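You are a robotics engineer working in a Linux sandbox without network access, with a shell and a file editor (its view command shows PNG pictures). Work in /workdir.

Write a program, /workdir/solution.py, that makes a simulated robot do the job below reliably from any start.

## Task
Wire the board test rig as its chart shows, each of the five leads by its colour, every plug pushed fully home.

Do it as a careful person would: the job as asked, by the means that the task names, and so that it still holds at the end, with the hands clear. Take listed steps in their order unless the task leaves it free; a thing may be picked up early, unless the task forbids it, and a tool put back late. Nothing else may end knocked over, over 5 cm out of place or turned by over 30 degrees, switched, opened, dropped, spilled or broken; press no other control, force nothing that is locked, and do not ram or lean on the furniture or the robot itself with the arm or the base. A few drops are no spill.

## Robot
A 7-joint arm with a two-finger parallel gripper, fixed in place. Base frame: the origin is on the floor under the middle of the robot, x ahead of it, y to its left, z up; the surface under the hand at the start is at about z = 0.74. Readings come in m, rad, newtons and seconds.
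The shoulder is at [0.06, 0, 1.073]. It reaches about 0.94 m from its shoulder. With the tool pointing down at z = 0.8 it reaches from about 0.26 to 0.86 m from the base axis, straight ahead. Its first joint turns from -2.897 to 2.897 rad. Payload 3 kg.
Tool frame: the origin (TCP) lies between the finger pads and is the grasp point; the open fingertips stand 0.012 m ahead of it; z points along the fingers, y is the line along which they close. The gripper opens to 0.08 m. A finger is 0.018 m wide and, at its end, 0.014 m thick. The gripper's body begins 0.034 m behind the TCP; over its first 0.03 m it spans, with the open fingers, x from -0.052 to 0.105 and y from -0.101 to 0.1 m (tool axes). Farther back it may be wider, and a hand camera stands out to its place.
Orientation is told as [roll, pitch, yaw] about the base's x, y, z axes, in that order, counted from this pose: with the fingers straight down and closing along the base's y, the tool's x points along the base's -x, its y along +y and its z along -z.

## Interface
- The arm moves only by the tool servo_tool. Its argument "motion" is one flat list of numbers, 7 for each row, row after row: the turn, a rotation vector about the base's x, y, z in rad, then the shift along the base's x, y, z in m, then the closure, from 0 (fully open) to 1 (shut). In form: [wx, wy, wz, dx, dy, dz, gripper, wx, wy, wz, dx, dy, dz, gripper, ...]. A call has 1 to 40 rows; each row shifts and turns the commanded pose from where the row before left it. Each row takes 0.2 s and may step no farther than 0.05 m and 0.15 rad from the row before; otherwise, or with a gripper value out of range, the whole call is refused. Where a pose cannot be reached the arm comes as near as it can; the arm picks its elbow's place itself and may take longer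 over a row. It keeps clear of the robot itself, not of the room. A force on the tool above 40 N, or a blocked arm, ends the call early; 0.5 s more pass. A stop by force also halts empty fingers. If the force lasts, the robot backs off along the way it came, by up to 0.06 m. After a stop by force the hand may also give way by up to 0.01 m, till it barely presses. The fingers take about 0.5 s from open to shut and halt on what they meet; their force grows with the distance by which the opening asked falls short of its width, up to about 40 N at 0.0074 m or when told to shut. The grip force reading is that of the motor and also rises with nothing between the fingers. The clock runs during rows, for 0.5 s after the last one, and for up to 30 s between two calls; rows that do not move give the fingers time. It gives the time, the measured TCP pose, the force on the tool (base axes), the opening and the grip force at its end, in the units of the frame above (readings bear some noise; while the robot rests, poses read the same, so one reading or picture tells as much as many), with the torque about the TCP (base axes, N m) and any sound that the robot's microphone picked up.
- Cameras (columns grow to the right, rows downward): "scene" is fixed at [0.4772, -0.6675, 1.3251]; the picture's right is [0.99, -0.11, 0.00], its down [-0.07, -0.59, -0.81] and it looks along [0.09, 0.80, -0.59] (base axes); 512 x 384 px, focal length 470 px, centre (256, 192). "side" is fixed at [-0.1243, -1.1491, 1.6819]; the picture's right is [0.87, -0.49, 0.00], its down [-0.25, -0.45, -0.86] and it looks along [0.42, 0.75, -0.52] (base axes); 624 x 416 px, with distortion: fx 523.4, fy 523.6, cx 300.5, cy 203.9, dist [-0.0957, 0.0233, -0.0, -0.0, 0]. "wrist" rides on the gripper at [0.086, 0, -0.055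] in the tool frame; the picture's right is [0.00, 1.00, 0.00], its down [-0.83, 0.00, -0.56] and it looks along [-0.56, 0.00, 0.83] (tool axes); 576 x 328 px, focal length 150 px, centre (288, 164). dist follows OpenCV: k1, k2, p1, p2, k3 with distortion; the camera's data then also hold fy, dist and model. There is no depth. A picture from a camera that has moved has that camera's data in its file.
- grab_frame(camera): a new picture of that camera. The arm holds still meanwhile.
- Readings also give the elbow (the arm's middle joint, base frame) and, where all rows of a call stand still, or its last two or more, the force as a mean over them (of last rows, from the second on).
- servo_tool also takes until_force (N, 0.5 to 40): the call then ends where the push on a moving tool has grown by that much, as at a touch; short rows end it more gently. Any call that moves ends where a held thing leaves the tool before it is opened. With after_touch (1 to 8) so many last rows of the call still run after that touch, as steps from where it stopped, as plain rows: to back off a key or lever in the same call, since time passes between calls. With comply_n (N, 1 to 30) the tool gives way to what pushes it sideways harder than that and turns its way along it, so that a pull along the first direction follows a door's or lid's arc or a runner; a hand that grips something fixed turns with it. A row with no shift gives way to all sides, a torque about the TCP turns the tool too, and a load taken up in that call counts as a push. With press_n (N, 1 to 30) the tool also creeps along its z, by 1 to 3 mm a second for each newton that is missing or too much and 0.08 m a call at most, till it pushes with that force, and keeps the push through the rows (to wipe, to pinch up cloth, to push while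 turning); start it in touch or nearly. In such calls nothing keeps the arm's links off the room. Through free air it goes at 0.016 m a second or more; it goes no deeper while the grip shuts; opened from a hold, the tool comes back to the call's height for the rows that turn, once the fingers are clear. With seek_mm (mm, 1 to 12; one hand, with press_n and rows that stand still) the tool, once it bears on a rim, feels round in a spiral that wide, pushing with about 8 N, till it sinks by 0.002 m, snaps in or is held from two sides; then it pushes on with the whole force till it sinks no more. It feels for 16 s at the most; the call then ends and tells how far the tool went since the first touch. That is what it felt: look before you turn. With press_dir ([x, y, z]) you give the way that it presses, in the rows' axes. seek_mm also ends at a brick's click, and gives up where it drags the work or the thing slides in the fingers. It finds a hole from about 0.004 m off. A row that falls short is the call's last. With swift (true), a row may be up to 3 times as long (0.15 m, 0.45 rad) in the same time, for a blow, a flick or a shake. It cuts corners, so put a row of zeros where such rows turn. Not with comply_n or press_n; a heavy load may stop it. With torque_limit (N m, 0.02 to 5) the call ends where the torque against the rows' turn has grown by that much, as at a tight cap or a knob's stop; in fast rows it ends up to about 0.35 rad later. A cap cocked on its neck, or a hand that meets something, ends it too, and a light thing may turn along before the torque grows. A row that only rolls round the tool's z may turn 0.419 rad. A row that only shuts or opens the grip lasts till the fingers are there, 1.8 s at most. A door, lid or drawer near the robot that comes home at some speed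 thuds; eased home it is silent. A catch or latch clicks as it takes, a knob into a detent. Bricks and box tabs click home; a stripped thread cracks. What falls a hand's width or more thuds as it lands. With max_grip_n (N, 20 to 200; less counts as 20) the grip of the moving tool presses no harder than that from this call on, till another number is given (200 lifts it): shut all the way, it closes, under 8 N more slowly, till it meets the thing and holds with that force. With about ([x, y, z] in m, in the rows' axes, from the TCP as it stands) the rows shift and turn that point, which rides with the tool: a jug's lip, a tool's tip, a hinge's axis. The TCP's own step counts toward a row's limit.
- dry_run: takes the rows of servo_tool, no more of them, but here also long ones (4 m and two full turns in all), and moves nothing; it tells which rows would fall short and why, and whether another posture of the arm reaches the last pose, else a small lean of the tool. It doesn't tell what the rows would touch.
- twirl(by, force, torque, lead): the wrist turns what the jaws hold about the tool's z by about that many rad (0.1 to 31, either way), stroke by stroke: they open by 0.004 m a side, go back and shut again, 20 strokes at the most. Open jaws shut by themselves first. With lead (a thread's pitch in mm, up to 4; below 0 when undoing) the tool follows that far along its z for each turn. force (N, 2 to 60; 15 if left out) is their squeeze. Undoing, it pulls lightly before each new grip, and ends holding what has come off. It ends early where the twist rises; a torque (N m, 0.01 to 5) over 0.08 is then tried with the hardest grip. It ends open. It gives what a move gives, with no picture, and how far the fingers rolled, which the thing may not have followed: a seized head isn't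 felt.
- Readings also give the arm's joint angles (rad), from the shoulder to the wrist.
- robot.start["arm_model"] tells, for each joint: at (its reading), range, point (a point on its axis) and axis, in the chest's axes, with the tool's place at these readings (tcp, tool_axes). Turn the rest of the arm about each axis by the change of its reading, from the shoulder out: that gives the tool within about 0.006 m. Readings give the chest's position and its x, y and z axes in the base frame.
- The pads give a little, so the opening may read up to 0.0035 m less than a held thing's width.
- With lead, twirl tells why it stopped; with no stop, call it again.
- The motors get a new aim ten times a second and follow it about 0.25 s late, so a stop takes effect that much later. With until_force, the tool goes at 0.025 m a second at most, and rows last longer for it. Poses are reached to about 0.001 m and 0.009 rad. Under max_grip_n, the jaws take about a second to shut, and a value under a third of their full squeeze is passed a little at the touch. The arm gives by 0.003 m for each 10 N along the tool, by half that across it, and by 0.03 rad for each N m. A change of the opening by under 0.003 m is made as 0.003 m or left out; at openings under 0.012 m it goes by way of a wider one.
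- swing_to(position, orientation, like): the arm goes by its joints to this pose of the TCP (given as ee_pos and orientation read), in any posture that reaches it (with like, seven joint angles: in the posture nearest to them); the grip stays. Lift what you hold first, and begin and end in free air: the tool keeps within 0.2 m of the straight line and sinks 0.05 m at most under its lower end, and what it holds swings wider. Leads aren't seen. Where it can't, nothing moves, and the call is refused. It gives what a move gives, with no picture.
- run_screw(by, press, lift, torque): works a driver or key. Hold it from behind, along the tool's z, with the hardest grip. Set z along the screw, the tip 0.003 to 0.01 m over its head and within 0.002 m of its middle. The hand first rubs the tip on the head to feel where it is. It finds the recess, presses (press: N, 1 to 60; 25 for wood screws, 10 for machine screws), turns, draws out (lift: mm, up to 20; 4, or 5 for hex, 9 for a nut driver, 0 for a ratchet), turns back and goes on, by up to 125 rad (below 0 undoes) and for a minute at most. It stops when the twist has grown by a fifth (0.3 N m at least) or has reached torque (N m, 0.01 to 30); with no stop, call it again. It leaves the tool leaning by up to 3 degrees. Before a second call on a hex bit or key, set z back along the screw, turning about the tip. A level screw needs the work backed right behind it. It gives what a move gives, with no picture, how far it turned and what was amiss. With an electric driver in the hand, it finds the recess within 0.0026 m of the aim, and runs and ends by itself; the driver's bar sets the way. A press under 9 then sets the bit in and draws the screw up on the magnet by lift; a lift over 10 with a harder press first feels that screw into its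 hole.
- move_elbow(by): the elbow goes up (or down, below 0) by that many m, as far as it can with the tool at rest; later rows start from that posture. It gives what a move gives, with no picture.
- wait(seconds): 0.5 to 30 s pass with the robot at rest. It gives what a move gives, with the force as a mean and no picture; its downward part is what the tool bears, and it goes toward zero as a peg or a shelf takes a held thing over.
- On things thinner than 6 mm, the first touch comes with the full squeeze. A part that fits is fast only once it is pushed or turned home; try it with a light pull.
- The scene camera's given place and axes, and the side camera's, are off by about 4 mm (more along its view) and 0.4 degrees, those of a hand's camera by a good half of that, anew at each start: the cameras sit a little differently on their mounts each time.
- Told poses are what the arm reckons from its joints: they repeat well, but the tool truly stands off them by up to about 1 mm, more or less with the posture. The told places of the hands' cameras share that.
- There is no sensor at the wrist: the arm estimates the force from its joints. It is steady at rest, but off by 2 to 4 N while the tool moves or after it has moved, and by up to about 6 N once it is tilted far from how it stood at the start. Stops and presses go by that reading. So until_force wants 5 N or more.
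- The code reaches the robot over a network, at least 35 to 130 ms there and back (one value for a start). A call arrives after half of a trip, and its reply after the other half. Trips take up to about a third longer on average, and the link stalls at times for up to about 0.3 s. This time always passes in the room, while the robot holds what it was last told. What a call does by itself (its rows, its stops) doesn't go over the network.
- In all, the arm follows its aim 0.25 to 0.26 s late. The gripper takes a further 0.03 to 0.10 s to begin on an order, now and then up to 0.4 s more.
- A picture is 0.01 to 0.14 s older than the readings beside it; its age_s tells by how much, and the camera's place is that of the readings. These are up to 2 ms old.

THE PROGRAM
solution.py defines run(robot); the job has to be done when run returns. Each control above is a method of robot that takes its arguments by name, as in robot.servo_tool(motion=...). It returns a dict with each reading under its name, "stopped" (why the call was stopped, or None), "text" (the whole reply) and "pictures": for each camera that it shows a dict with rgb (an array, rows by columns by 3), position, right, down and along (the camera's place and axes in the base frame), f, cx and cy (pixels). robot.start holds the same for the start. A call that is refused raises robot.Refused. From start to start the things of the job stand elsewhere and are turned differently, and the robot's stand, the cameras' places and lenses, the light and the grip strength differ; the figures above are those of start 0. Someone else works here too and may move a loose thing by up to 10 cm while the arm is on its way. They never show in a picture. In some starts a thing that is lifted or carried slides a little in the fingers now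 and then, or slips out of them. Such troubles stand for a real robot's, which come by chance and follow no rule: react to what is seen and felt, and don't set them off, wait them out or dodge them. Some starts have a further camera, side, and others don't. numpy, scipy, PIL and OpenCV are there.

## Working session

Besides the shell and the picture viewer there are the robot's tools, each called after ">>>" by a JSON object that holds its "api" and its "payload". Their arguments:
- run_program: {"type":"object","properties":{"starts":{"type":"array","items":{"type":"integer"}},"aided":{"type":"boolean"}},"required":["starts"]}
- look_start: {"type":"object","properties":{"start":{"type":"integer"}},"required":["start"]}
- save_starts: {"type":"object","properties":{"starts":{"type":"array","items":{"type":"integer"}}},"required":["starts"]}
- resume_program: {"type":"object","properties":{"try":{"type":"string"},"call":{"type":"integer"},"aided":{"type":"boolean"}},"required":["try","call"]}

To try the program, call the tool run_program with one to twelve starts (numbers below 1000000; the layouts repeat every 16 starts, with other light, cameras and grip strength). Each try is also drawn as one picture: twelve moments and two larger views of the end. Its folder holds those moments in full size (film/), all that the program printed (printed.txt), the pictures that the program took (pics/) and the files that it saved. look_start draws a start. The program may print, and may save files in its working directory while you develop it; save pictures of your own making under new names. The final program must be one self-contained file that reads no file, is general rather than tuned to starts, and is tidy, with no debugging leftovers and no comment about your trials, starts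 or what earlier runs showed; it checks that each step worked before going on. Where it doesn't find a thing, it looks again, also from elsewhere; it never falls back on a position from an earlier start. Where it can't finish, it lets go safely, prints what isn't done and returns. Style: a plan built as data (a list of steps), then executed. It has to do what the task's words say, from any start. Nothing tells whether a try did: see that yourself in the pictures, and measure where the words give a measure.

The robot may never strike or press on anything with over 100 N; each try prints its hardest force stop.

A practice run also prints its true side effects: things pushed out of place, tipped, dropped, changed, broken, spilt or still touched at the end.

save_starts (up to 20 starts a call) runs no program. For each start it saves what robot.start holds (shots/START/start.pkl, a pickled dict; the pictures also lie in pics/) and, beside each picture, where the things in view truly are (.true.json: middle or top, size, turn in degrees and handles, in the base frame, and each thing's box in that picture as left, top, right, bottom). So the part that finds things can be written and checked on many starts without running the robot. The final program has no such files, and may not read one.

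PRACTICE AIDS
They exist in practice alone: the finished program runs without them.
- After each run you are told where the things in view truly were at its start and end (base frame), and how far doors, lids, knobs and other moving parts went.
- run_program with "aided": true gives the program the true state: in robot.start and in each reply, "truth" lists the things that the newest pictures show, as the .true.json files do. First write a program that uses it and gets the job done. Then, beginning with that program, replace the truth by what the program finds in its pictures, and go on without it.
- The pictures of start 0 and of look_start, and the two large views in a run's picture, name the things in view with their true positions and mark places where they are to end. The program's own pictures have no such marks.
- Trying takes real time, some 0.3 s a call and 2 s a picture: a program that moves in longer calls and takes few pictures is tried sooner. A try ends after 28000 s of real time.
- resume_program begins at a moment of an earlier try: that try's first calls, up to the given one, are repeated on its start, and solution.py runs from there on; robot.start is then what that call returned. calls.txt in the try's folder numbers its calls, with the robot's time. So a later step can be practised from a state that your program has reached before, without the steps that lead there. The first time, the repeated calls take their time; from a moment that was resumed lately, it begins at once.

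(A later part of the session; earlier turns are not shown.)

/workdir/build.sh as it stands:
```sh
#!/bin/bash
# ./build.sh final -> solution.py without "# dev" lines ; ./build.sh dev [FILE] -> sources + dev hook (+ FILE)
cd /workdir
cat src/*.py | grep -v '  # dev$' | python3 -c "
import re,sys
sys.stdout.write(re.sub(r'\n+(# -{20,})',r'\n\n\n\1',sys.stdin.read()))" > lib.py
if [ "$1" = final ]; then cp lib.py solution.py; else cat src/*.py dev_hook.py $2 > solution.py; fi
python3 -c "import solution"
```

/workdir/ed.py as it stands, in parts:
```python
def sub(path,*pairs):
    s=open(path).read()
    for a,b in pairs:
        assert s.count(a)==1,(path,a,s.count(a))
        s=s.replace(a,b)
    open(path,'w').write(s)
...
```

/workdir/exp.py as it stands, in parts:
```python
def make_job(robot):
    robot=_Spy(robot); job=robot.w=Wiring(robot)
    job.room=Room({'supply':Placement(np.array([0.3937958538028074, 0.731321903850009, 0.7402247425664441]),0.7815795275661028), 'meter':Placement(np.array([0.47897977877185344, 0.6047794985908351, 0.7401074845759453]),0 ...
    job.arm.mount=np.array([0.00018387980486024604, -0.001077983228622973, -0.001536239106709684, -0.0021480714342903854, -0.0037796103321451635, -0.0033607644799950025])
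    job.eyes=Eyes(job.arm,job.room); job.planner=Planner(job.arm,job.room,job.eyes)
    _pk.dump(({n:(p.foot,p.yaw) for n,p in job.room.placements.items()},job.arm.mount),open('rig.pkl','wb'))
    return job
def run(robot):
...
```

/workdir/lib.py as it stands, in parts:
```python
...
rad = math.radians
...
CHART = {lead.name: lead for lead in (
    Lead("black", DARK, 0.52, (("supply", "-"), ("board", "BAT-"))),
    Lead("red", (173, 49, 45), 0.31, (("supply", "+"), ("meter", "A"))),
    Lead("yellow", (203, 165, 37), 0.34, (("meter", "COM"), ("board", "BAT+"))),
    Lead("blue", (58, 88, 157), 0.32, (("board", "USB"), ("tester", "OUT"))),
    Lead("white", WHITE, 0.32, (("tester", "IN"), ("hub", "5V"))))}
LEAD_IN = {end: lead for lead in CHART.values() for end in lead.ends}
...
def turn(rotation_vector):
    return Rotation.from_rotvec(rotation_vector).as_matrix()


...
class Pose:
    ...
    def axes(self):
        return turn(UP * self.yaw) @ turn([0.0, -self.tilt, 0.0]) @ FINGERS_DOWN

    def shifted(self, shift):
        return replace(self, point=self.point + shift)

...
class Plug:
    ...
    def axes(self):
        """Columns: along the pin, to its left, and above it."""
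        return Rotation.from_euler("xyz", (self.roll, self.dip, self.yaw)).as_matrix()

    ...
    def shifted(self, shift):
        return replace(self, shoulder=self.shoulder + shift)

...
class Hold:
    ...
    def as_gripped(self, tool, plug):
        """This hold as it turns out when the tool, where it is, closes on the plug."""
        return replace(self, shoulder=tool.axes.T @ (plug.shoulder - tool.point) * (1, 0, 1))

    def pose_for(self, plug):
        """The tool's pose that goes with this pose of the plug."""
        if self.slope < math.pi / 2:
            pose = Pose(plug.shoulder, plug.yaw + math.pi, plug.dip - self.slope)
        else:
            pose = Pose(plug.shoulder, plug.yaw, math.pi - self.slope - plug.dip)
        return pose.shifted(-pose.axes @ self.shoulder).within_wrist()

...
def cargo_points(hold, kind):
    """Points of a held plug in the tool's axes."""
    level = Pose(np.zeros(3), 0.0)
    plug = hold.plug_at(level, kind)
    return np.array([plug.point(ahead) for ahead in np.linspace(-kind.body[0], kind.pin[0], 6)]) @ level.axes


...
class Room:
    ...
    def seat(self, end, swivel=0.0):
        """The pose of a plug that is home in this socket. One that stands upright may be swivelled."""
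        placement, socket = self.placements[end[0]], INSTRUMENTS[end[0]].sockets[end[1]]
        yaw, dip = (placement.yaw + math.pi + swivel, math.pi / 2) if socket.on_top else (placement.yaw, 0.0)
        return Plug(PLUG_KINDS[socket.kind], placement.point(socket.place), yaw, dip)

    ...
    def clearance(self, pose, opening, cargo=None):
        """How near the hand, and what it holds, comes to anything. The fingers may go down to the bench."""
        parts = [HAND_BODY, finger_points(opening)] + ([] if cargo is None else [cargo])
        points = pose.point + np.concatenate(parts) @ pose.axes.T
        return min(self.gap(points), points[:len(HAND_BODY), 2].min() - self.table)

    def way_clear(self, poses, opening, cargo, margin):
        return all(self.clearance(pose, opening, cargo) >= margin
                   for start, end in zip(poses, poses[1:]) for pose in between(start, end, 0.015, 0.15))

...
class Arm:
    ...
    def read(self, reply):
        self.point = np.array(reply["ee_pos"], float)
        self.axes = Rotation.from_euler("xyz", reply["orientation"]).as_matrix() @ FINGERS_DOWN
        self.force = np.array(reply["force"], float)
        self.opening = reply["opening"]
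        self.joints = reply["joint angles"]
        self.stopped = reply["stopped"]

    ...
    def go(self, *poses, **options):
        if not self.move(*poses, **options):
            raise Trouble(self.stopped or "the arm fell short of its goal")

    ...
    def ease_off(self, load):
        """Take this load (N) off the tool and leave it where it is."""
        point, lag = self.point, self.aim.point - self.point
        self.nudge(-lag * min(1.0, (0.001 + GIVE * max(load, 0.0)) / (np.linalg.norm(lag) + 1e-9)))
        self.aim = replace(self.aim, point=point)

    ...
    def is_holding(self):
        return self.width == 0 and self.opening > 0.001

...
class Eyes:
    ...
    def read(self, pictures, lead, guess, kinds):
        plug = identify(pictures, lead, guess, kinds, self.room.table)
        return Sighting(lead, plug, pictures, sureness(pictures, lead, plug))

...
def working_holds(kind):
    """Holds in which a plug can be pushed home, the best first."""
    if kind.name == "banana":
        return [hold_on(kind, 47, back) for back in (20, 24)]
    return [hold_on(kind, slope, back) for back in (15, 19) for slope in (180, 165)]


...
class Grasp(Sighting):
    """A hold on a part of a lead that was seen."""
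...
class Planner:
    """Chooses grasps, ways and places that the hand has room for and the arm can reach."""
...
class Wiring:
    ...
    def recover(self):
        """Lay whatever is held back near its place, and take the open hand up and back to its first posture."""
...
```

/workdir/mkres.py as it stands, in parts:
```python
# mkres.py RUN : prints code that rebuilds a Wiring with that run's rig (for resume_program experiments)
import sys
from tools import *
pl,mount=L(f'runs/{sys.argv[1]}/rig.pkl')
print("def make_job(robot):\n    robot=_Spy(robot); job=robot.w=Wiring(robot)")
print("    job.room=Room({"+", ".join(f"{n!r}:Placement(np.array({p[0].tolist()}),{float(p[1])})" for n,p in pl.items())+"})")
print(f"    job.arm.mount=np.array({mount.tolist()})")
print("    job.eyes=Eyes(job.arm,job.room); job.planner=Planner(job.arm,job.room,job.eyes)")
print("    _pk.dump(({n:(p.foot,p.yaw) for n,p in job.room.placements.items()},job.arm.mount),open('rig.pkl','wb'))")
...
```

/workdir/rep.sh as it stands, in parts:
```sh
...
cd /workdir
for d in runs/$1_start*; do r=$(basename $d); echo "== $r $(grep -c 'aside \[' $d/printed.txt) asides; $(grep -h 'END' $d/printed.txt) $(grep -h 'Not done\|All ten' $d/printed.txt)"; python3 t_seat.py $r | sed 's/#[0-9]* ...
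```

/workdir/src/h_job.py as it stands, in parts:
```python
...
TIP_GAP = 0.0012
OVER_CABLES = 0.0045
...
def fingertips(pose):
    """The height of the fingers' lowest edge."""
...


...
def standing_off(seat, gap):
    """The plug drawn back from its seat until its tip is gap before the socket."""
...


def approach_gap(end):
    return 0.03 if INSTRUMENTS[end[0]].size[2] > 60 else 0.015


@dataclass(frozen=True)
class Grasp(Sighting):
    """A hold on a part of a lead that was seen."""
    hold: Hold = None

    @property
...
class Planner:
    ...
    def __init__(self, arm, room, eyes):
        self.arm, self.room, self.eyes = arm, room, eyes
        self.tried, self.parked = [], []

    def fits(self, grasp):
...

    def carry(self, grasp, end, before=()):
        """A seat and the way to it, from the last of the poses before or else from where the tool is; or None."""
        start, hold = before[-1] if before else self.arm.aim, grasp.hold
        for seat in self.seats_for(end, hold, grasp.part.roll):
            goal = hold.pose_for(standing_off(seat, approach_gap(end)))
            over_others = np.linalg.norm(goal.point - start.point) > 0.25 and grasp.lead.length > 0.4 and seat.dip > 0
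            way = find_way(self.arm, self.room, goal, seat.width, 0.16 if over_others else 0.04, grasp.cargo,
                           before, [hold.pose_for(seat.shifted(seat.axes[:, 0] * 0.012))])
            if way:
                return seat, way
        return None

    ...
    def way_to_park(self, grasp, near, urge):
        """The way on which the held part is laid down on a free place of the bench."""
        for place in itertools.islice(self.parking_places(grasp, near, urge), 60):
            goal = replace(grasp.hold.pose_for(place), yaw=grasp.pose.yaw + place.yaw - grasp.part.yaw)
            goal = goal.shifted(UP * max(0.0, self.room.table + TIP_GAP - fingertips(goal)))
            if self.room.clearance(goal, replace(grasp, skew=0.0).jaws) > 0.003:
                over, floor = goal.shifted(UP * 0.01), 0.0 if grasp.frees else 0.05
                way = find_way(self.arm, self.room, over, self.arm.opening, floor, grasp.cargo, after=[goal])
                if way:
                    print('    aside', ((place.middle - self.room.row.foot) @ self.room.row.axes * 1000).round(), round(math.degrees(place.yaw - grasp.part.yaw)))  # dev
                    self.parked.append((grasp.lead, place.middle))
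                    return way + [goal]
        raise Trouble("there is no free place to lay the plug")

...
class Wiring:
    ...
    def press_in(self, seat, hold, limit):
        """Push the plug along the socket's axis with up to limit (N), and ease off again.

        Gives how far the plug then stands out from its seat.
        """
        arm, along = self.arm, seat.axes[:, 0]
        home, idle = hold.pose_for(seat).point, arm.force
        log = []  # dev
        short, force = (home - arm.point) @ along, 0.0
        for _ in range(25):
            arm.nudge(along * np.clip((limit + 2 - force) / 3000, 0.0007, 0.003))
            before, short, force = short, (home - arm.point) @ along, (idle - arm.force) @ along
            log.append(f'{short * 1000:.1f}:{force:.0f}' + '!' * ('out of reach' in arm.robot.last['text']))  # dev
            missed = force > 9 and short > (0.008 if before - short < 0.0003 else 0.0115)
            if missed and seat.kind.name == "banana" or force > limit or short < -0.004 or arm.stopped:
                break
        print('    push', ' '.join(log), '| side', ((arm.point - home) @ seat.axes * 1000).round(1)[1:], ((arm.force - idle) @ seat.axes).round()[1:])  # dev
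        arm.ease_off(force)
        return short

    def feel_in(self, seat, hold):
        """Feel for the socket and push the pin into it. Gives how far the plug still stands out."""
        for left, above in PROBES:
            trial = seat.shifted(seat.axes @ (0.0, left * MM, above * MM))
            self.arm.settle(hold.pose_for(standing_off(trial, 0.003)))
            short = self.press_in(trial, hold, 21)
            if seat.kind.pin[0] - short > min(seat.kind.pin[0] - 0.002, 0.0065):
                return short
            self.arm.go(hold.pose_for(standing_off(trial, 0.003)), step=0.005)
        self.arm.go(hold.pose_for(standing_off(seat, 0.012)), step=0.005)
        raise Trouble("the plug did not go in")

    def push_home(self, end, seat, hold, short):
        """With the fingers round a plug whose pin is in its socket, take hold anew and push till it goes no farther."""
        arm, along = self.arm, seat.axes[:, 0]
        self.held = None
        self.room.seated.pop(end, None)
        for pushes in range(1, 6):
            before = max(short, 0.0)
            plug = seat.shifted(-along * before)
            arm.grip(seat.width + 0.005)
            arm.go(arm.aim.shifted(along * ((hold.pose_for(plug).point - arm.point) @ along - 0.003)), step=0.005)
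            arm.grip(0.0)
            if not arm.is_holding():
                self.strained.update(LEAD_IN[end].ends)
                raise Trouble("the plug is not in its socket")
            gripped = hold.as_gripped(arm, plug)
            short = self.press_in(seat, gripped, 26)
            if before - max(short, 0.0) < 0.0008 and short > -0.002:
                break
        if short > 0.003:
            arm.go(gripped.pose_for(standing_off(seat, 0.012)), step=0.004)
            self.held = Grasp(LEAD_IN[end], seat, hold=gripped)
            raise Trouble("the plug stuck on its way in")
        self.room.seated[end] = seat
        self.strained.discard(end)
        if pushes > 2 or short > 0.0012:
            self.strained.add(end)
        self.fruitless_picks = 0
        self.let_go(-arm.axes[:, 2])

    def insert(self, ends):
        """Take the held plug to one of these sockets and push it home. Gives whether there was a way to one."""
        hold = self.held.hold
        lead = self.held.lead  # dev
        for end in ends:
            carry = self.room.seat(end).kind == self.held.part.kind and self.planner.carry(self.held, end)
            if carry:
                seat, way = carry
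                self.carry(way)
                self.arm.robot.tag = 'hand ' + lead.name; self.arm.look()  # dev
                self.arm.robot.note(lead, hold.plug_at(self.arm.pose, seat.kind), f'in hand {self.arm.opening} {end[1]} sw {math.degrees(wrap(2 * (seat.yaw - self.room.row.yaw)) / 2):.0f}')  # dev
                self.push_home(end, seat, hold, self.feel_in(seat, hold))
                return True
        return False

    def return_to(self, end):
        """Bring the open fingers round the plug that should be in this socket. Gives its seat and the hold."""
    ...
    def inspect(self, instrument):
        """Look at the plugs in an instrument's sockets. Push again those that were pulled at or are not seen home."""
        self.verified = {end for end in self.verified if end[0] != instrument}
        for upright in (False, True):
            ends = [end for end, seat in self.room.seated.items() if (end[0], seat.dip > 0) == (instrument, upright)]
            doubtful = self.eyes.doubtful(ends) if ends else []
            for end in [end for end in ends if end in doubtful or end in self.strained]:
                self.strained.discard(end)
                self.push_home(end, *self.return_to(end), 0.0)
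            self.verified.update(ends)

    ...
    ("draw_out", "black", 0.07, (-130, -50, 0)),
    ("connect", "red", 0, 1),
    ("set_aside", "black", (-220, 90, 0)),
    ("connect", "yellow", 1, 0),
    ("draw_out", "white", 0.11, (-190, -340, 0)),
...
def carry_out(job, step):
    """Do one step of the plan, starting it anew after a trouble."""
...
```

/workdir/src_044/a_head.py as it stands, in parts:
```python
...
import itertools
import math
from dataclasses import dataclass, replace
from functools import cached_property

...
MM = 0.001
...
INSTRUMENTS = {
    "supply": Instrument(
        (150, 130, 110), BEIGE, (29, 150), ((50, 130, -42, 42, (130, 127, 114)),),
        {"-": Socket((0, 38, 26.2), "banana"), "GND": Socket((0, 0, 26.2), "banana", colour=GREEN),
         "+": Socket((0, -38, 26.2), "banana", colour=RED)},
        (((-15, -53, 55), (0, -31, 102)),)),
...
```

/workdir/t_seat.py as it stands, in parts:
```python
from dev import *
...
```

```bash
cd /workdir && cat >> t_snap.py <<'E'
print('--- first push ended > 3 mm short')
for r in rows:
    if r[7][0]>3: print(*r)
E
python3 t_snap.py | sed -n '/^---/,$p'; sed -n '/^def looks_home/,$p' src/f_plugs.py
```

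```text
--- first push ended > 3 mm short
031_start106 COM banana [-0.3, 0.2, 0.5] 83 6 [2.4] [5.6] Trouble in step ('connect', 'yellow', 1, 0): the plug is not
031_start106 COM banana [0.5, -0.1, -0.1] 85 0 [0.1, 4.5, 0] [5.3, -1.1, -0.2] 
035_start108 - banana [-0.9, 0.5, 2.8] 0 0 [0, 0.1, 4.2, 0] [6.1, 2.8, -2.1, -0.3] 
035_start108 BAT- banana [0.9, -0.6, 1.0] 86 1 [0.0, 4.4, 0.0] [5.9, -0.6, -0.4] 
035_start116 COM banana [1.3, 0.0, 1.0] 87 0 [0, 4.4, 0] [5.3, -1.0, -0.5] 
035_start120 COM banana [1.3, -0.5, -2.7] 83 0 [0, 4.1, 0] [6.7, -0.3, -0.6] 
035_start122 COM banana [1.3, 0.0, -5.6] 75 3 [0.9] [5.7] Trouble in step ('connect', 'yellow', 1, 0): the plug is not
035_start124 COM banana [0.8, 0.4, -0.8] 84 0 [0.1, 4.0, 0] [6.3, -0.0, -0.2] 
036_start114 COM banana [1.1, -0.7, -0.8] 88 0 [0, 4.3, 0.0] [4.5, -2.1, -0.5] 
036_start121 A banana [0.1, 0.1, -2.0] 83 0 [0, 4.1, 0] [5.6, -1.1, -0.3] 
036_start123 COM banana [0.2, -0.5, -1.7] 87 0 [0.2, 4.1, 0.0] [4.0, -1.4, -0.4] 
036_start127 + banana [1.8, -2.2, -0.6] -3 0 [0, 4.0, 0] [4.9, -0.0, -0.5] 
036_start127 A banana [0.8, 0.9, -2.5] 88 2 [0.0, 4.4, 0.0] [4.7, -0.4, -1.8] 
036_start127 COM banana [0.2, -0.5, 1.1] 85 1 [0, 4.0, 0] [6.5, -0.0, -0.2] 
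036_start140 COM banana [1.6, -0.8, 1.5] 85 3 [0, 0.3] [6.7, 6.0] Trouble in step ('connect', 'yellow', 1, 0): the plug stuck 
037_start131 COM banana [0.7, -0.1, -1.4] 83 0 [0, 3.6, 0] [5.7, -0.9, -0.3] 
037_start133 COM banana [0.8, 0.7, 0.5] 86 0 [0.0, 4.4, 0] [6.8, -1.4, -0.3] 
037_start133 BAT- banana [1.5, 0.9, 1.5] 84 1 [0.3, 4.5, 0] [5.2, -3.4, -0.5] 
037_start134 COM banana [0.6, -0.4, 0.2] 88 0 [0.2, 4.4, 0] [5.1, -1.5, -0.6] 
037_start139 BAT+ banana [0.9, 0.5, 1.7] 85 1 [0, 4.5, 0] [6.1, -0.0, -0.4] 
037_start139 COM banana [1.0, -0.3, -1.3] 86 0 [0.4, 4.4, 0.0] [5.6, -0.7, -0.2] 
038_start132 COM banana [0.6, -0.1, -0.2] 86 0 [2.4, 3.9, 0.1] [6.1, -0.9, -0.6] 
038_start141 - banana [1.3, -0.4, -1.3] -2 0 [0.0, 3.6, 0] [5.4, 0.9, 0.6] 
038_start141 BAT+ banana [0.5, 0.1, 1.7] 86 1 [0.2, 4.5, 0] [5.0, -0.3, -0.3] 
038_start142 BAT- banana [-3.4, 0.2, -1.5] 77 5 [0] [7.3] Trouble in step ('connect_last', 'black'): the plug is not i
038_start142 BAT+ banana [-0.7, 0.8, -3.2] 88 2 [0.3, 0, 0, 0, 4.3, 0.0] [3.5, 0.0, -3.1, -5.1, -5.3, -0.6] 
038_start142 - banana [0.7, -1.1, 0.7] -3 0 [0, 0, 0, 2.1, 0] [5.7, 3.5, 1.2, -3.6, -1.1] 
038_start144 - banana [0.0, -0.2, 0.9] 2 0 [0, 3.8, 0] [5.3, -0.4, -0.7] 
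038_start144 COM banana [1.4, -0.9, -1.8] 86 0 [0, 4.5, 0] [4.9, -0.7, -0.1] 
038_start144 BAT- banana [0.1, -0.6, 0.4] 85 0 [0.0, 4.6, 0] [5.2, -0.9, -0.3] 
038_start145 COM banana [0.9, -0.1, -0.8] 86 0 [0, 4.2, 0] [4.8, -0.7, -0.3] 
038_start145 BAT- banana [1.4, 0.4, 1.4] 81 9 [0, 4.1, 0] [6.8, 0.1, -0.5] 
038_start155 - banana [1.5, -0.2, 0.9] -6 1 [0, 0, 4.1, 0] [7.1, 4.6, -0.4, -0.5] 
038_start155 COM banana [-0.8, -0.0, -2.8] 83 0 [2.5, 4.4, 0.0] [6.0, -1.6, -0.3] 
041_start130 COM banana [-0.3, 0.7, -1.5] 86 0 [0.5, 4.3, 0] [5.0, -1.1, -0.2] 
041_start136 COM banana [0.7, 0.2, -1.9] 85 0 [0, 2.7, 0] [6.0, -0.5, -0.3] 
041_start137 - banana [1.1, 0.4, -1.1] -3 0 [0, 4.7, 0] [5.6, 0.1, -0.3] 
041_start143 COM banana [1.6, 0.6, -0.9] 85 0 [0.6, 4.5, 0] [5.5, -0.1, -0.1] 
041_start158 A banana [1.1, -0.2, 0.2] 85 0 [0.2, 4.3, 0] [3.7, -1.6, -0.5] 
041_start158 COM banana [0.0, 0.7, 0.3] 87 0 [0.5, 4.3, 0] [5.4, -1.2, -0.2] 
041_start158 BAT- banana [0.4, 0.4, 1.9] 83 7 [0, 4.1, 0] [5.8, -0.9, -0.1] 
042_start153 COM banana [0.5, 1.5, -1.5] 88 0 [0.2, 4.2, 0] [3.8, -1.0, -0.1] 
042_start159 COM banana [6.5, 0.5, 0.6] 89 0 [4.5, 0] [5.4, 5.3] Trouble in step ('connect', 'yellow', 1, 0): the plug stuck 
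042_start171 A banana [1.0, -0.5, -0.6] 87 0 [0.2, 4.5, 0.0] [3.6, -1.3, -0.4] 
042_start171 COM banana [0.6, -0.2, -2.6] 85 0 [2.3, 4.4, 0.0] [6.8, -0.4, -0.4] 
042_start174 A banana [1.4, 1.1, -0.7] 83 0 [0, 4.2, 0] [7.2, 0.2, -0.4] 
042_start174 COM banana [0.6, 1.0, 2.2] 85 1 [0, 4.6, 0] [4.2, -1.0, -0.3] 
043_start176 COM banana [1.5, -1.5, -2.5] 85 0 [0, 4.3, 0] [6.6, -0.2, -0.2] 
043_start176 BAT- banana [0.6, -1.1, 2.0] 85 1 [0.0, 4.6, 0.1, 0] [6.4, -0.3, -3.0, -0.3] 
043_start177 A banana [0.5, -0.0, 0.3] 86 1 [0, 4.0, 0] [4.5, -1.1, -0.5] 
043_start177 COM banana [1.0, 0.6, -1.5] 86 0 [0.2, 4.6, 0] [4.0, -1.1, -0.3] 
043_start181 COM banana [1.8, 1.1, 1.9] 84 3 [0, 4.6, 0] [7.4, 0.1, -0.2] 
044_start184 - banana [4.3, 0.5, 1.1] -1 0 [0, 0] [3.7, 3.5] Trouble in step ('connect', 'black', 0): the plug stuck on i
044_start184 - banana [0.3, 0.1, -1.3] -3 0 [0.0, 4.5, 0] [4.1, -0.6, -0.3] 
044_start184 COM banana [0.2, -0.7, -2.3] 85 0 [2.5, 3.9, 0] [5.9, -1.2, -0.3] 
044_start185 A banana [0.6, 0.2, -0.7] 85 0 [0.4, 4.0, 0] [5.0, -0.8, -0.4] 
044_start185 COM banana [-0.1, 0.1, -1.5] 86 0 [0, 4.3, 0] [4.4, -1.6, -0.3] 
044_start187 COM banana [2.4, -1.7, 1.7] 86 4 [0, 4.3, 0] [5.9, 1.4, 1.1] 
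046_start200 A banana [0.4, -0.2, 0.8] 87 0 [5.9, 4.6, 0] [4.1, -1.1, -0.4] 
046_start200 COM banana [-0.4, -0.6, -3.1] 84 0 [2.5, 4.3, 0] [5.4, -1.4, -0.5] 
046_start203 A banana [4.7, -1.3, 0.4] 84 0 [4.2, 0.3] [3.3, 2.6] 
046_start203 COM banana [0.1, -1.3, -1.9] 84 0 [0, 2.3, 0.1] [5.5, -1.4, -1.2] 
def looks_home(pictures, lead, seat):
    """Whether the clearest of the pictures shows the plug's rear end where it is when the plug is home."""
    out = -seat.axes[:, 0]
    views = [Evidence([picture], lead, seat.shifted(out * 0.011), 0.01, 0.012, anywhere=True) for picture in pictures]
    score, stands_out = max(((evidence.score(seat.shifted(out * by)), by)
                             for evidence in views for by in span(-0.003, 0.012, 0.0005)), default=(0.0, 0.0))
    print(f'    look {lead.name} n{len(views)} {score:.2f} out {stands_out * 1000:.1f}')  # dev
    return score > 0.5 and stands_out < (0.0013 if seat.kind.name == "banana" else 0.0023)


def trace_cable(pictures, lead, part, length, table):
    """Follow the cable in 3-D from the rear of a plug. Gives points a STRIDE apart."""
    bends = np.array(list(itertools.product((-0.3, -0.15, 0.0, 0.15, 0.3), repeat=2)))
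    steps = np.column_stack([np.ones(len(bends)), bends])
    steps *= STRIDE / np.linalg.norm(steps, axis=1, keepdims=True)
    rear = -part.kind.body[0]
    paths, scores = np.array([[part.point(rear + STRIDE), part.point(rear)]]), np.zeros(1)
    for _ in range(round(length / STRIDE)):
        ahead = paths[:, -1] - paths[:, -2]
        left = np.cross(UP + (0.01, 0.0, 0.0), ahead)
        frame = np.stack([ahead, left, np.cross(ahead, left)], 1)
        points = paths[:, -1:] + steps @ (frame / np.linalg.norm(frame, axis=-1, keepdims=True))
        points[..., 2] = np.maximum(points[..., 2], table + CABLE.body[2] / 2)
        totals = (scores[:, None] + sweep(pictures, lead, points) - 0.8 * (bends ** 2).sum(axis=1)).ravel()
        points, order = points.reshape(-1, 3), np.argsort(-totals)
        _, distinct = np.unique((points[order] / 0.0015).round(), axis=0, return_index=True)
        kept = order[np.sort(distinct)[:200]]
        paths, scores = np.concatenate([paths[kept // len(bends)], points[kept, None]], 1), totals[kept]
    return paths[0, 1:]


def cable_pieces(pictures, lead, path):
    """The well-seen, fairly level pieces of a traced cable, each as (how far along it lies, piece)."""
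    seen = sweep(pictures, lead, path[None])[0]
    backs = {k: unit(path[k - 2] - path[k + 2]) for k in range(3, len(path) - 2) if seen[k - 2:k + 3].min() > 0.25}
    return [(k * STRIDE, Plug.about(CABLE, path[k], bearing(back))) for k, back in backs.items() if abs(back[2]) < 0.7]


def covered_length(pictures, lead, plug, path):
    """How far behind the plug's shoulder another lead last lies across it or its cable's end; 0 if none does."""
    corners = np.vstack([plug.shoulder, path])
    lengths = np.concatenate([[0.0], plug.kind.body[0] + STRIDE * np.arange(len(path))])
    marks = span(0.002, 0.13, MM)
    points = np.stack([np.interp(marks, lengths, axis) for axis in corners.T], -1)[None]
    lasts = []
    for picture in pictures:
        own = picture.view.sample(picture.likeness(lead)[0], points)[0]
        other = picture.view.sample(picture.any_of(all_but(lead)), points)[0]
        lasts.append(marks[(other > 0.55) & (own < 0.45)].max(initial=0.0))
    return float(np.median(lasts))
```

```bash
cd /workdir && cat > t_snap2.py <<'E'
import glob,re,collections
n=0;H=collections.Counter()
for f in sorted(glob.glob('runs/0[2-4]*_start*/printed.txt')):
    L=open(f).read().splitlines(); run=f.split('/')[1]
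    if int(run[:3])<27: continue
    for i,l in enumerate(L):
        m=re.match(r'\s+in hand \S+ (\S+) sw (\S+) (banana).*true-est (\[.*?\]).*dip (\S+)',l)
        if not m: continue
        P=[]
        for k in L[i+1:]:
            if k.startswith('    push'): P.append([tuple(map(float,x.rstrip('!').split(':'))) for x in k.split('|')[0].split()[1:]])
            elif '[stop]' in k or '[short]' in k: continue
            else: break
        ins=[p for p in P if p[-1][0]<7.5]
        if not ins or 'Trouble' in k: continue
        ins=P[P.index(ins[0]):]
        def snap(p): return max([(a[0]-b[0]) for a,b in zip(p,p[1:]) if b[1]<=a[1]+2 and a[1]>=9]+[0])
        s=max(map(snap,ins)); n+=1; H[round(s*2)/2]+=1
        if s<3.3: print(run,m[1],m[4],round(s,1),' | '.join(' '.join(f'{a}:{b:.0f}' for a,b in p) for p in ins)[:230])
print(n,sorted(H.items()))
E
python3 t_snap2.py
```

```text
027_start70 BAT- [0.7, -0.4, -0.0] 3.0 13.5:-0 11.4:2 9.8:4 6.1:5 5.5:8 4.6:12 1.6:9 0.1:14 0.0:21 0.0:22 | -0.0:6 -0.1:11 -0.1:17 -0.1:22 -0.2:24 -0.2:28
027_start75 - [-0.1, 0.5, 0.8] 0 14.7:-0 11.8:2 9.6:4 6.2:4 5.0:9 3.9:14 1.9:18 1.7:23 | 1.6:10 1.4:16 1.2:25 1.2:27
028_start77 BAT- [0.9, -0.5, 0.9] 2.3 14.1:0 12.1:3 10.2:4 7.0:4 6.4:6 4.9:10 2.6:9 0.5:14 0.4:19 0.4:21 | 0.3:5 0.3:10 0.2:15 0.2:20 0.1:25 0.1:27
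031_start106 A [-0.4, 0.1, 0.7] 1.2 13.4:-2 11.6:-1 9.8:3 8.1:3 5.5:7 4.5:11 3.3:11 -0.4:15 -0.4:19 -0.4:22 | -0.1:5 -0.2:10 -0.3:16 -0.4:22 -0.4:24 -0.5:28
036_start121 COM [0.3, 0.0, 3.5] 3.2 14.0:-2 12.9:3 12.6:8 8.5:5 5.5:7 4.2:10 1.0:7 -0.6:11 -0.7:19 -0.7:22 | -0.1:7 -0.1:13 -0.2:19 -0.2:27
038_start142 A [-0.1, 1.0, 0.4] 2.0 13.4:-1 11.9:1 10.1:4 6.0:5 5.2:8 4.5:12 2.5:11 -0.2:14 -0.2:20 -0.2:22 | -0.0:6 -0.1:12 -0.2:18 -0.2:24 -0.2:26
038_start142 - [1.0, -0.5, 2.1] 1.7 14.5:-0 12.5:2 10.0:4 6.9:4 5.5:9 4.5:14 2.8:16 2.1:23 | 2.2:8 2.0:15 1.7:22 1.9:27
038_start142 - [0.7, -1.1, 0.7] 2.1 14.3:-0 12.6:4 10.2:4 7.2:4 6.7:12 6.2:16 5.7:22 | 5.6:5 4.9:13 4.3:18 3.8:25 3.5:28 | 3.4:9 2.9:15 2.0:21 1.6:24 1.2:27 | 1.1:7 0.3:11 -1.8:12 -2.4:20 -2.9:26 -2.9:26 -3.6:29 | 0.0:5 -0.1:13 -0.5:20 -1.1:28
041_start136 COM [0.7, 0.2, -1.9] 2.7 14.3:0 11.6:2 10.3:5 7.2:5 7.1:11 6.7:17 6.2:20 6.0:22 | 5.5:6 4.5:11 1.8:9 -0.4:12 -0.5:19 -0.5:26 | -0.1:7 -0.2:14 -0.3:21 -0.3:28
042_start153 BAT- [-0.5, 0.8, -0.1] 2.8 17.9:0 15.7:1 12.7:2 12.7:2 10.4:5 9.5:7 9.5:7 6.5:5 5.5:10 5.5:10 4.8:13 2.0:10 0.1:10 -0.0:14 -0.0:19 -0.0:19 -0.0:19 -0.1:23 | 0.1:6 -0.0:11 -0.2:18 -0.3:23 -0.3:24 -0.4:28
042_start171 - [-0.4, 0.5, -1.0] 1.5 14.0:-0 11.8:3 9.5:5 6.3:6 5.0:11 3.5:9 0.0:14 0.0:23 | -0.1:9 -0.1:15 -0.1:25 -0.3:29
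043_start179 + [1.1, -0.2, 1.5] 2.8 15.0:0 12.2:2 10.1:4 8.6:6 5.4:7 4.0:12 1.2:8 -0.8:13 -0.9:21 -0.9:21 -0.9:23 | 0.0:5 -0.1:12 -0.2:19 -0.3:26 -0.4:29
043_start180 BAT- [0.3, 0.4, 1.1] 1.2 13.5:1 11.9:3 9.8:5 6.4:5 5.6:9 4.6:12 3.4:11 -0.1:15 -0.2:21 | 0.0:6 -0.1:12 -0.2:18 -0.2:25 -0.3:27
046_start203 COM [0.1, -1.3, -1.9] 2.3 14.3:0 11.1:2 9.6:4 8.5:7 5.8:9 5.8:13 5.7:18 5.6:20 5.5:22 | 5.4:5 4.5:8 3.4:12 2.6:16 1.0:19 -1.3:20 -1.4:25 -1.4:26 | -0.1:5 -0.1:10 -0.6:15 -0.9:19 -1.1:25 -1.2:26
353 [(0.0, 1), (1.0, 2), (1.5, 2), (2.0, 2), (2.5, 3), (3.0, 4), (3.5, 13), (4.0, 169), (4.5, 147), (5.0, 9), (6.0, 1)]
```

```bash
cd /workdir && cat > t_snap3.py <<'E'
import glob,re,collections,itertools
H=collections.defaultdict(collections.Counter)
for f in sorted(glob.glob('runs/0[2-4]*_start*/printed.txt')):
    L=open(f).read().splitlines(); run=f.split('/')[1]
    if int(run[:3])<25: continue
    for i,l in enumerate(L):
        m=re.match(r'\s+in hand \S+ (\S+) sw (\S+) (\w+).*true-est (\[.*?\]).*dip (\S+)',l)
        if not m: continue
        P=[]
        for k in L[i+1:]:
            if k.startswith('    push'): P.append([tuple(map(float,x.rstrip('!').split(':'))) for x in k.split('|')[0].split()[1:]])
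            elif '[stop]' in k or '[short]' in k: continue
            else: break
        lim={'banana':7.5,'wide':3.5,'small':2.0}[m[3]]
        lim={'banana':7.5,'wide':3.5,'small':2.0}[m[3]]
        ins=[p for p in P if p[-1][0]<lim]
        if not ins or 'Trouble' in k: continue
        ins=P[P.index(ins[0]):]
        def snap(p): return max([(a[0]-b[0]) for a,b in itertools.combinations(p,2) if a[0]<8.5 and a[1]>8.5 and b[1]<max(a[1]+1.5,15.5)]+[0])
        s=max(map(snap,ins)); H[m[3]][round(s*2)/2]+=1
        if s<(3.3 if m[3]=='banana' else 2.9): print(run,m[1],m[4],round(s,1),' | '.join(' '.join(f'{a}:{b:.0f}' for a,b in p) for p in ins)[:200])
for k in H: print(k,sum(H[k].values()),sorted(H[k].items()))
E
python3 t_snap3.py; python3 t_seat.py 027_start75 | sed 's/#[0-9]* [a-z]* [a-z]* //g'
```

```text
027_start75 - [-0.1, 0.5, 0.8] 1.1 14.7:-0 11.8:2 9.6:4 6.2:4 5.0:9 3.9:14 1.9:18 1.7:23 | 1.6:10 1.4:16 1.2:25 1.2:27
038_start142 - [1.0, -0.5, 2.1] 1.0 14.5:-0 12.5:2 10.0:4 6.9:4 5.5:9 4.5:14 2.8:16 2.1:23 | 2.2:8 2.0:15 1.7:22 1.9:27
038_start142 - [0.7, -1.1, 0.7] 2.1 14.3:-0 12.6:4 10.2:4 7.2:4 6.7:12 6.2:16 5.7:22 | 5.6:5 4.9:13 4.3:18 3.8:25 3.5:28 | 3.4:9 2.9:15 2.0:21 1.6:24 1.2:27 | 1.1:7 0.3:11 -1.8:12 -2.4:20 -2.9:26 -2.9:26 -3.6:29 | 0.0:5 -0.1:13 -0.5:20 
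044_start182 USB [0.2, 0.4, -0.1] 2.8 7.2:1 5.9:6 4.5:11 1.7:10 0.4:17 0.3:25 | 0.2:10 0.1:20 0.0:27
044_start186 + [0.0, -0.3, -0.8] 0.8 13.8:0 12.0:5 10.5:7 7.3:6 5.9:12 5.1:14 1.1:16 1.1:22 | 1.0:7 1.0:14 0.9:22 0.9:28
046_start200 USB [1.0, 0.4, 0.4] 1.2 8.7:1 5.9:5 4.5:9 3.3:14 -0.0:16 -0.1:22 | -0.1:9 -0.2:15 -0.5:25 -0.7:28
046_start203 COM [0.1, -1.3, -1.9] 2.3 14.3:0 11.1:2 9.6:4 8.5:7 5.8:9 5.8:13 5.7:18 5.6:20 5.5:22 | 5.4:5 4.5:8 3.4:12 2.6:16 1.0:19 -1.3:20 -1.4:25 -1.4:26 | -0.1:5 -0.1:10 -0.6:15 -0.9:19 -1.1:25 -1.2:26
banana 378 [(1.0, 3), (2.0, 1), (2.5, 1), (4.0, 20), (4.5, 68), (5.0, 156), (5.5, 100), (6.0, 25), (6.5, 3), (8.0, 1)]
small 119 [(1.0, 1), (3.0, 7), (3.5, 29), (4.0, 33), (4.5, 15), (5.0, 19), (5.5, 10), (6.0, 2), (6.5, 3)]
wide 119 [(3.5, 5), (4.0, 15), (4.5, 22), (5.0, 28), (5.5, 29), (6.0, 5), (6.5, 15)]
t449 -:-0.0; t728 +:0.4; t823 A:-0.8; t1015 BAT+:-0.6; t1109 COM:-0.8; t1182 USB:-0.2; t1260 OUT:0.5; t1334 IN:-0.6; t1477 5V:0.4; t1717 +:1.1 A:99.0; t1858 -:99.0; t1960 -:2.8; t2054 BAT-:-0.6; t2235 -:6.4 +:1.8; t2292 +:1.1; t2325 A:-0.8 COM:0.2; t2436 -:-0.0 +:0.4; 
```

```bash
cd /workdir && python3 - <<'E'
from ed import sub
sub('src/a_head.py',("import math\nfrom dataclasses","import math\nfrom collections import Counter\nfrom dataclasses"))
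sub('src/h_job.py',
('''def approach_gap(end):
    return 0.03 if INSTRUMENTS[end[0]].size[2] > 60 else 0.015
''','''def approach_gap(end):
    return 0.03 if INSTRUMENTS[end[0]].size[2] > 60 else 0.015


def shows_snap(push):
    """Whether a push, as pairs of (how far the plug stands out, force), has the jump of a pin past its catch."""
    return any(short < 0.0085 and force > 8.5 and short - later > 0.003 and then < max(force + 2.5, 15.5)
               for (short, force), (later, then) in itertools.combinations(push, 2))
'''),
("        self.tried, self.parked = [], []\n","        self.tried, self.parked, self.blocked = [], [], Counter()\n"),
('''    def carry(self, grasp, end, before=()):
''','''    def approach(self, end, seat, hold):
        """The last poses before a socket. Where a plug was blocked, they come in low from a side, to sweep it clear."""
        far, near = standing_off(seat, approach_gap(end)), standing_off(seat, 0.004)
        sides = np.roll(np.radians((0, -70, 180)), 1 - self.blocked[end]) if self.blocked[end] else ()
        for side in sides:
            aside = turn(seat.axes[:, 0] * side) @ self.room.row.axes[:, 1] * -0.022
            poses = [hold.pose_for(plug) for plug in (far.shifted(aside), near.shifted(aside), near)]
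            if self.room.way_clear(poses, seat.width, cargo_points(hold, seat.kind), 0.001):
                return poses
        return [hold.pose_for(far)]

    def carry(self, grasp, end, before=()):
'''),
("            goal = hold.pose_for(standing_off(seat, approach_gap(end)))\n","            goal, *sweep = self.approach(end, seat, hold)\n"),
('''                           before, [hold.pose_for(seat.shifted(seat.axes[:, 0] * 0.012))])
            if way:
                return seat, way
''','''                           before, sweep + [hold.pose_for(seat.shifted(seat.axes[:, 0] * 0.012))])
            if way:
                return seat, way + sweep
'''),
# set-down
("self.room.table + TIP_GAP - fingertips(goal)))\n            if self.room.clearance(goal, replace","self.room.table + OVER_CABLES + MM - fingertips(goal)))\n            if self.room.clearance(goal, replace"),
# pushes
('''        Gives how far the plug then stands out from its seat.
''','''        Gives how far the plug then stands out from its seat, and whether it was felt to snap in.
'''),
("        short, force = (home - arm.point) @ along, 0.0\n","        short, force, push = (home - arm.point) @ along, 0.0, []\n"),
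("            log.append(f'{short","            push.append((short, force))\n            log.append(f'{short"),
("        arm.ease_off(force)\n        return short\n","        arm.ease_off(force)\n        return short, shows_snap(push)\n"),
('''into it. Gives how far the plug still stands out."""''','''into it. Gives what that push gave."""'''),
("            short = self.press_in(trial, hold, 21)\n","            short, snapped = self.press_in(trial, hold, 21)\n"),
("0.0065):\n                return short\n","0.0065):\n                return short, snapped\n"),
('''    def push_home(self, end, seat, hold, short):
        """With the fingers round a plug whose pin is in its socket, take hold anew and push till it goes no farther."""
''','''    def push_home(self, end, seat, hold, short=0.0, snapped=True):
        """With the fingers round a plug whose pin is in its socket, take hold anew and push till it goes no farther.

        A banana plug that stops without a snap may have a cable under it, and is drawn out again.
        """
'''),
("            short = self.press_in(seat, gripped, 26)\n","            short, snaps = self.press_in(seat, gripped, 26)\n            snapped |= snaps\n"),
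('''        if short > 0.003:
            arm.go(gripped''','''        blocked = seat.kind.name == "banana" and not snapped
        self.planner.blocked[end] += blocked
        if short > 0.003 or blocked and self.planner.blocked[end] < 5:
            arm.go(gripped'''),
("        if pushes > 2 or short > 0.0012:\n","        if pushes > 2 or short > 0.0012 or blocked:\n"),
("self.push_home(end, seat, hold, self.feel_in(seat, hold))","self.push_home(end, seat, hold, *self.feel_in(seat, hold))"),
("self.push_home(end, *self.return_to(end), 0.0)","self.push_home(end, *self.return_to(end))"),
('''    ("connect", "red", 0, 1),
''','''    ("connect", "red", 0, 1),
    ("inspect", "meter"),
'''),
)
E
python3 - <<'E'
import subprocess
L=[l.split() for l in open('/workdir/runs/046_start203/calls.txt') if l[0].isdigit()]
print([l for l in L if 1155<float(l[1])<1168])
E
python3 mkres.py 046_start203 > exp.py && cat >> exp.py <<'E'
def run(robot):
    job=make_job(robot); room=job.room
    for end in (('supply','-'),('supply','+'),('meter','A'),('board','BAT+')): room.seated[end]=room.seat(end)
    for step in (("connect","yellow",1,0),("inspect","meter"),("stand_clear",)): carry_out(job,step)
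E
./build.sh dev exp.py
```

```text
[['892', '1155.3', 's', 'servo_tool'], ['893', '1156.1', 's', 'servo_tool'], ['894', '1157.4', 's', 'servo_tool'], ['895', '1158.8', 's', 'servo_tool'], ['896', '1160.2', 's', 'servo_tool'], ['897', '1160.4', 's', 'dry_run'], ['898', '1164.0', 's', 'servo_tool'], ['899', '1164.8', 's', 'servo_tool'], ['900', '1165.0', 's', 'grab_frame'], ['901', '1165.1', 's', 'dry_run'], ['902', '1167.8', 's', 'servo_tool']]
```

>>> {"api": "resume_program", "payload": {"try": "046_start203", "call": 896, "aided": true}}

```text
start 203: the program ran to its end; ended at 1275 s after 98 calls; force stops 0; side effects: none; picture: runs/057_start203/film.png
truly, at the start (base frame, m): red test lead middle [0.327, 0.63, 0.743]; red banana plug middle [0.36, 0.535, 0.746], turned -149.0 degrees; red banana plug middle [0.396, 0.557, 0.746], turned -149.0 degrees; yellow test lead middle [0.538, 0.321, 0.743]; yellow banana plug middle [0.482, 0.41, 0.746], turned 21.0 degrees; yellow banana plug middle [0.521, 0.425, 0.746], turned 21.0 degrees; black test lead middle [0.365, 0.615, 0.745]; black banana plug middle [0.476, 0.515, 0.746], turned -123.0 degrees; black banana plug middle [0.499, 0.55, 0.746], turned -123.0 degrees; white usb lead middle [0.646, 0.198, 0.742]; white wide usb plug middle [0.593, 0.279, 0.744], turned 20.0 degrees; white small usb plug middle [0.633, 0.294, 0.744], turned 20.0 degrees; blue usb lead middle [0.676, 0.302, 0.742]; blue wide usb plug middle [0.599, 0.369, 0.744], turned 37.0 degrees; blue small usb plug middle [0.633, 0.394, 0.744], turned 37.0 degrees
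truly, at the end (base frame, m): red test lead middle [0.444, 0.618, 0.776]; red banana plug middle [0.412, 0.697, 0.766], turned 116.0 degrees; red banana plug middle [0.47, 0.638, 0.787], turned 44.0 degrees; yellow test lead middle [0.562, 0.611, 0.847]; yellow banana plug middle [0.49, 0.617, 0.787], turned -90.0 degrees; yellow banana plug middle [0.575, 0.544, 0.779], turned 135.0 degrees; black test lead middle [0.216, 0.63, 0.747]; black banana plug middle [0.35, 0.556, 0.746], turned -98.0 degrees; black banana plug middle [0.358, 0.751, 0.766], turned -45.0 degrees; white usb lead middle [0.646, 0.198, 0.742]; white wide usb plug middle [0.593, 0.279, 0.744], turned 20.0 degrees; white small usb plug middle [0.633, 0.294, 0.744], turned 20.0 degrees; blue usb lead middle [0.676, 0.302, 0.742]; blue wide usb plug middle [0.599, 0.369, 0.744], turned 37.0 degrees; blue small usb plug middle [0.633, 0.394, 0.744], turned 37.0 degrees
connect yellow 1 0 1160.2
    find 0.96 banana [-79, -162, 9] y165 d15 r9 #6 true-est [0.6, -0.6, 1.7] yaw 31 dip 13
      try True 0 0
    hover 0.96 banana [-79, -162, 9] y165 d15 r9 #7 true-est [0.6, -0.6, 1.7] yaw 31 dip 13
    grip 0.0113 23.0
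    in hand 0.0113 COM sw 45 banana [17, -1, 79] y-135 d90 r0 #8 true-est [0.4, -1.4, -1.6] yaw 93 dip 85
    push 13.5:0 12.3:3 10.0:4 8.3:7 6.0:8 5.9:13 5.5:18 4.8:20 4.5:21 | side [ 0.1 -0.3] [-2.  2.]
    push 4.4:6 3.6:10 2.8:14 -1.6:11 -1.6:17 -1.8:22 -1.8:25 -2.0:27 | side [-0.  -0.8] [-5.  5.]
    push 0.0:5 -0.1:11 -0.1:16 -0.2:22 -0.2:25 -0.3:27 | side [0.1 0.2] [-6.  5.]
inspect meter 1257.5
    look red n2 0.92 out 0.5
    look yellow n2 0.85 out 1.0
stand_clear 1267.1
```

```bash
cd /workdir && python3 - <<'E'
L=[l.split() for l in open('/workdir/runs/046_start203/calls.txt') if l[0].isdigit()]
print([(l[0],l[1],l[3][0]) for l in L if 1219<float(l[1])<1240])
E
python3 mkres.py 046_start203 > exp.py && cat >> exp.py <<'E'
def run(robot):
    job=make_job(robot); room=job.room; arm=job.arm
    for end in (('supply','-'),('supply','+'),('meter','A'),('board','BAT+')): room.seated[end]=room.seat(end)
    end=('meter','COM'); seat=room.seat(end,rad(45)); arm.width=0.0
    hold=working_holds(seat.kind)[0].as_gripped(arm,standing_off(seat,0.015))
    job.held=Grasp(CHART['yellow'],seat,hold=hold)
    try:
        job.push_home(end,seat,hold,*job.feel_in(seat,hold))
    except Trouble as t:
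        print('Trouble',t); job.recover()
    for step in (("connect","yellow",1,0),("inspect","meter"),("stand_clear",)): carry_out(job,step)
E
./build.sh dev exp.py
```

```text
[('944', '1220.8', 's'), ('945', '1221.6', 's'), ('946', '1221.8', 'g'), ('947', '1222.8', 's'), ('948', '1223.7', 's'), ('949', '1224.5', 's'), ('950', '1225.3', 's'), ('951', '1226.2', 's'), ('952', '1227.0', 's'), ('953', '1227.8', 's'), ('954', '1228.7', 's'), ('955', '1229.5', 's'), ('956', '1230.4', 's'), ('957', '1231.3', 's'), ('958', '1232.1', 's'), ('959', '1232.9', 's'), ('960', '1233.8', 's'), ('961', '1235.1', 's'), ('962', '1235.9', 's'), ('963', '1237.3', 's'), ('964', '1238.2', 's'), ('965', '1239.0', 's')]
```

>>> {"api": "resume_program", "payload": {"try": "046_start203", "call": 946, "aided": true}}

```text
start 203: the program ran to its end; ended at 1276 s after 49 calls; force stops 0; side effects: none; picture: runs/058_start203/film.png
truly, at the start (base frame, m): red test lead middle [0.327, 0.63, 0.743]; red banana plug middle [0.36, 0.535, 0.746], turned -149.0 degrees; red banana plug middle [0.396, 0.557, 0.746], turned -149.0 degrees; yellow test lead middle [0.538, 0.321, 0.743]; yellow banana plug middle [0.482, 0.41, 0.746], turned 21.0 degrees; yellow banana plug middle [0.521, 0.425, 0.746], turned 21.0 degrees; black test lead middle [0.365, 0.615, 0.745]; black banana plug middle [0.476, 0.515, 0.746], turned -123.0 degrees; black banana plug middle [0.499, 0.55, 0.746], turned -123.0 degrees; white usb lead middle [0.646, 0.198, 0.742]; white wide usb plug middle [0.593, 0.279, 0.744], turned 20.0 degrees; white small usb plug middle [0.633, 0.294, 0.744], turned 20.0 degrees; blue usb lead middle [0.676, 0.302, 0.742]; blue wide usb plug middle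 [0.599, 0.369, 0.744], turned 37.0 degrees; blue small usb plug middle [0.633, 0.394, 0.744], turned 37.0 degrees
truly, at the end (base frame, m): red test lead middle [0.443, 0.618, 0.776]; red banana plug middle [0.412, 0.697, 0.766], turned 113.0 degrees; red banana plug middle [0.47, 0.638, 0.787], turned 44.0 degrees; yellow test lead middle [0.563, 0.612, 0.844]; yellow banana plug middle [0.49, 0.617, 0.787], turned -90.0 degrees; yellow banana plug middle [0.575, 0.544, 0.779], turned 135.0 degrees; black test lead middle [0.216, 0.63, 0.747]; black banana plug middle [0.35, 0.556, 0.746], turned -98.0 degrees; black banana plug middle [0.358, 0.751, 0.766], turned -45.0 degrees; white usb lead middle [0.646, 0.198, 0.742]; white wide usb plug middle [0.593, 0.279, 0.744], turned 20.0 degrees; white small usb plug middle [0.633, 0.294, 0.744], turned 20.0 degrees; blue usb lead middle [0.676, 0.302, 0.742]; blue wide usb plug middle [0.599, 0.369, 0.744], turned 37.0 degrees; blue small usb plug middle [0.633, 0.394, 0.744], turned 37.0 degrees
    push 13.9:0 12.5:3 10.3:4 9.0:8 6.5:8 6.4:13 5.7:18 5.3:19 5.0:21 4.9:24 | side [ 0.3 -0.1] [-5.  6.]
    push 4.8:5 4.0:9 3.1:13 -1.0:10 -1.0:15 -1.1:21 -1.2:26 -1.2:26 | side [ 0.1 -0.4] [-5.  6.]
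    push -0.0:5 -0.0:11 -0.2:16 -0.2:22 -0.3:25 -0.3:28 | side [-0.1  0.1] [-7.  6.]
connect yellow 1 0 1258.5
inspect meter 1258.5
    look red n2 0.92 out 1.0
    look yellow n2 0.82 out 1.0
stand_clear 1268.1
```

```bash
cd /workdir && cat > exp.py <<'E'
_init=Planner.__init__
def _new(self,arm,room,eyes):
    _init(self,arm,room,eyes)
    k=int(abs(arm.first_joints[0]+arm.first_joints[2]*3+arm.first_joints[6]*7)*1000)
    for i,end in enumerate(LEAD_IN):
        if room.seat(end).kind.name=='banana': self.blocked[end]=(k+i)%3+1
    print('FORCED',dict(self.blocked))
Planner.__init__=_new
_app=Planner.approach
def _app2(self,end,seat,hold):
    r=_app(self,end,seat,hold)
    if self.arm.is_holding(): print('    approach',end[1],self.blocked[end],((r[0].point-r[-1].point)@self.room.row.axes*1000).round())
    return r
Planner.approach=_app2
E
./build.sh dev exp.py
```

```text
(no output)
```

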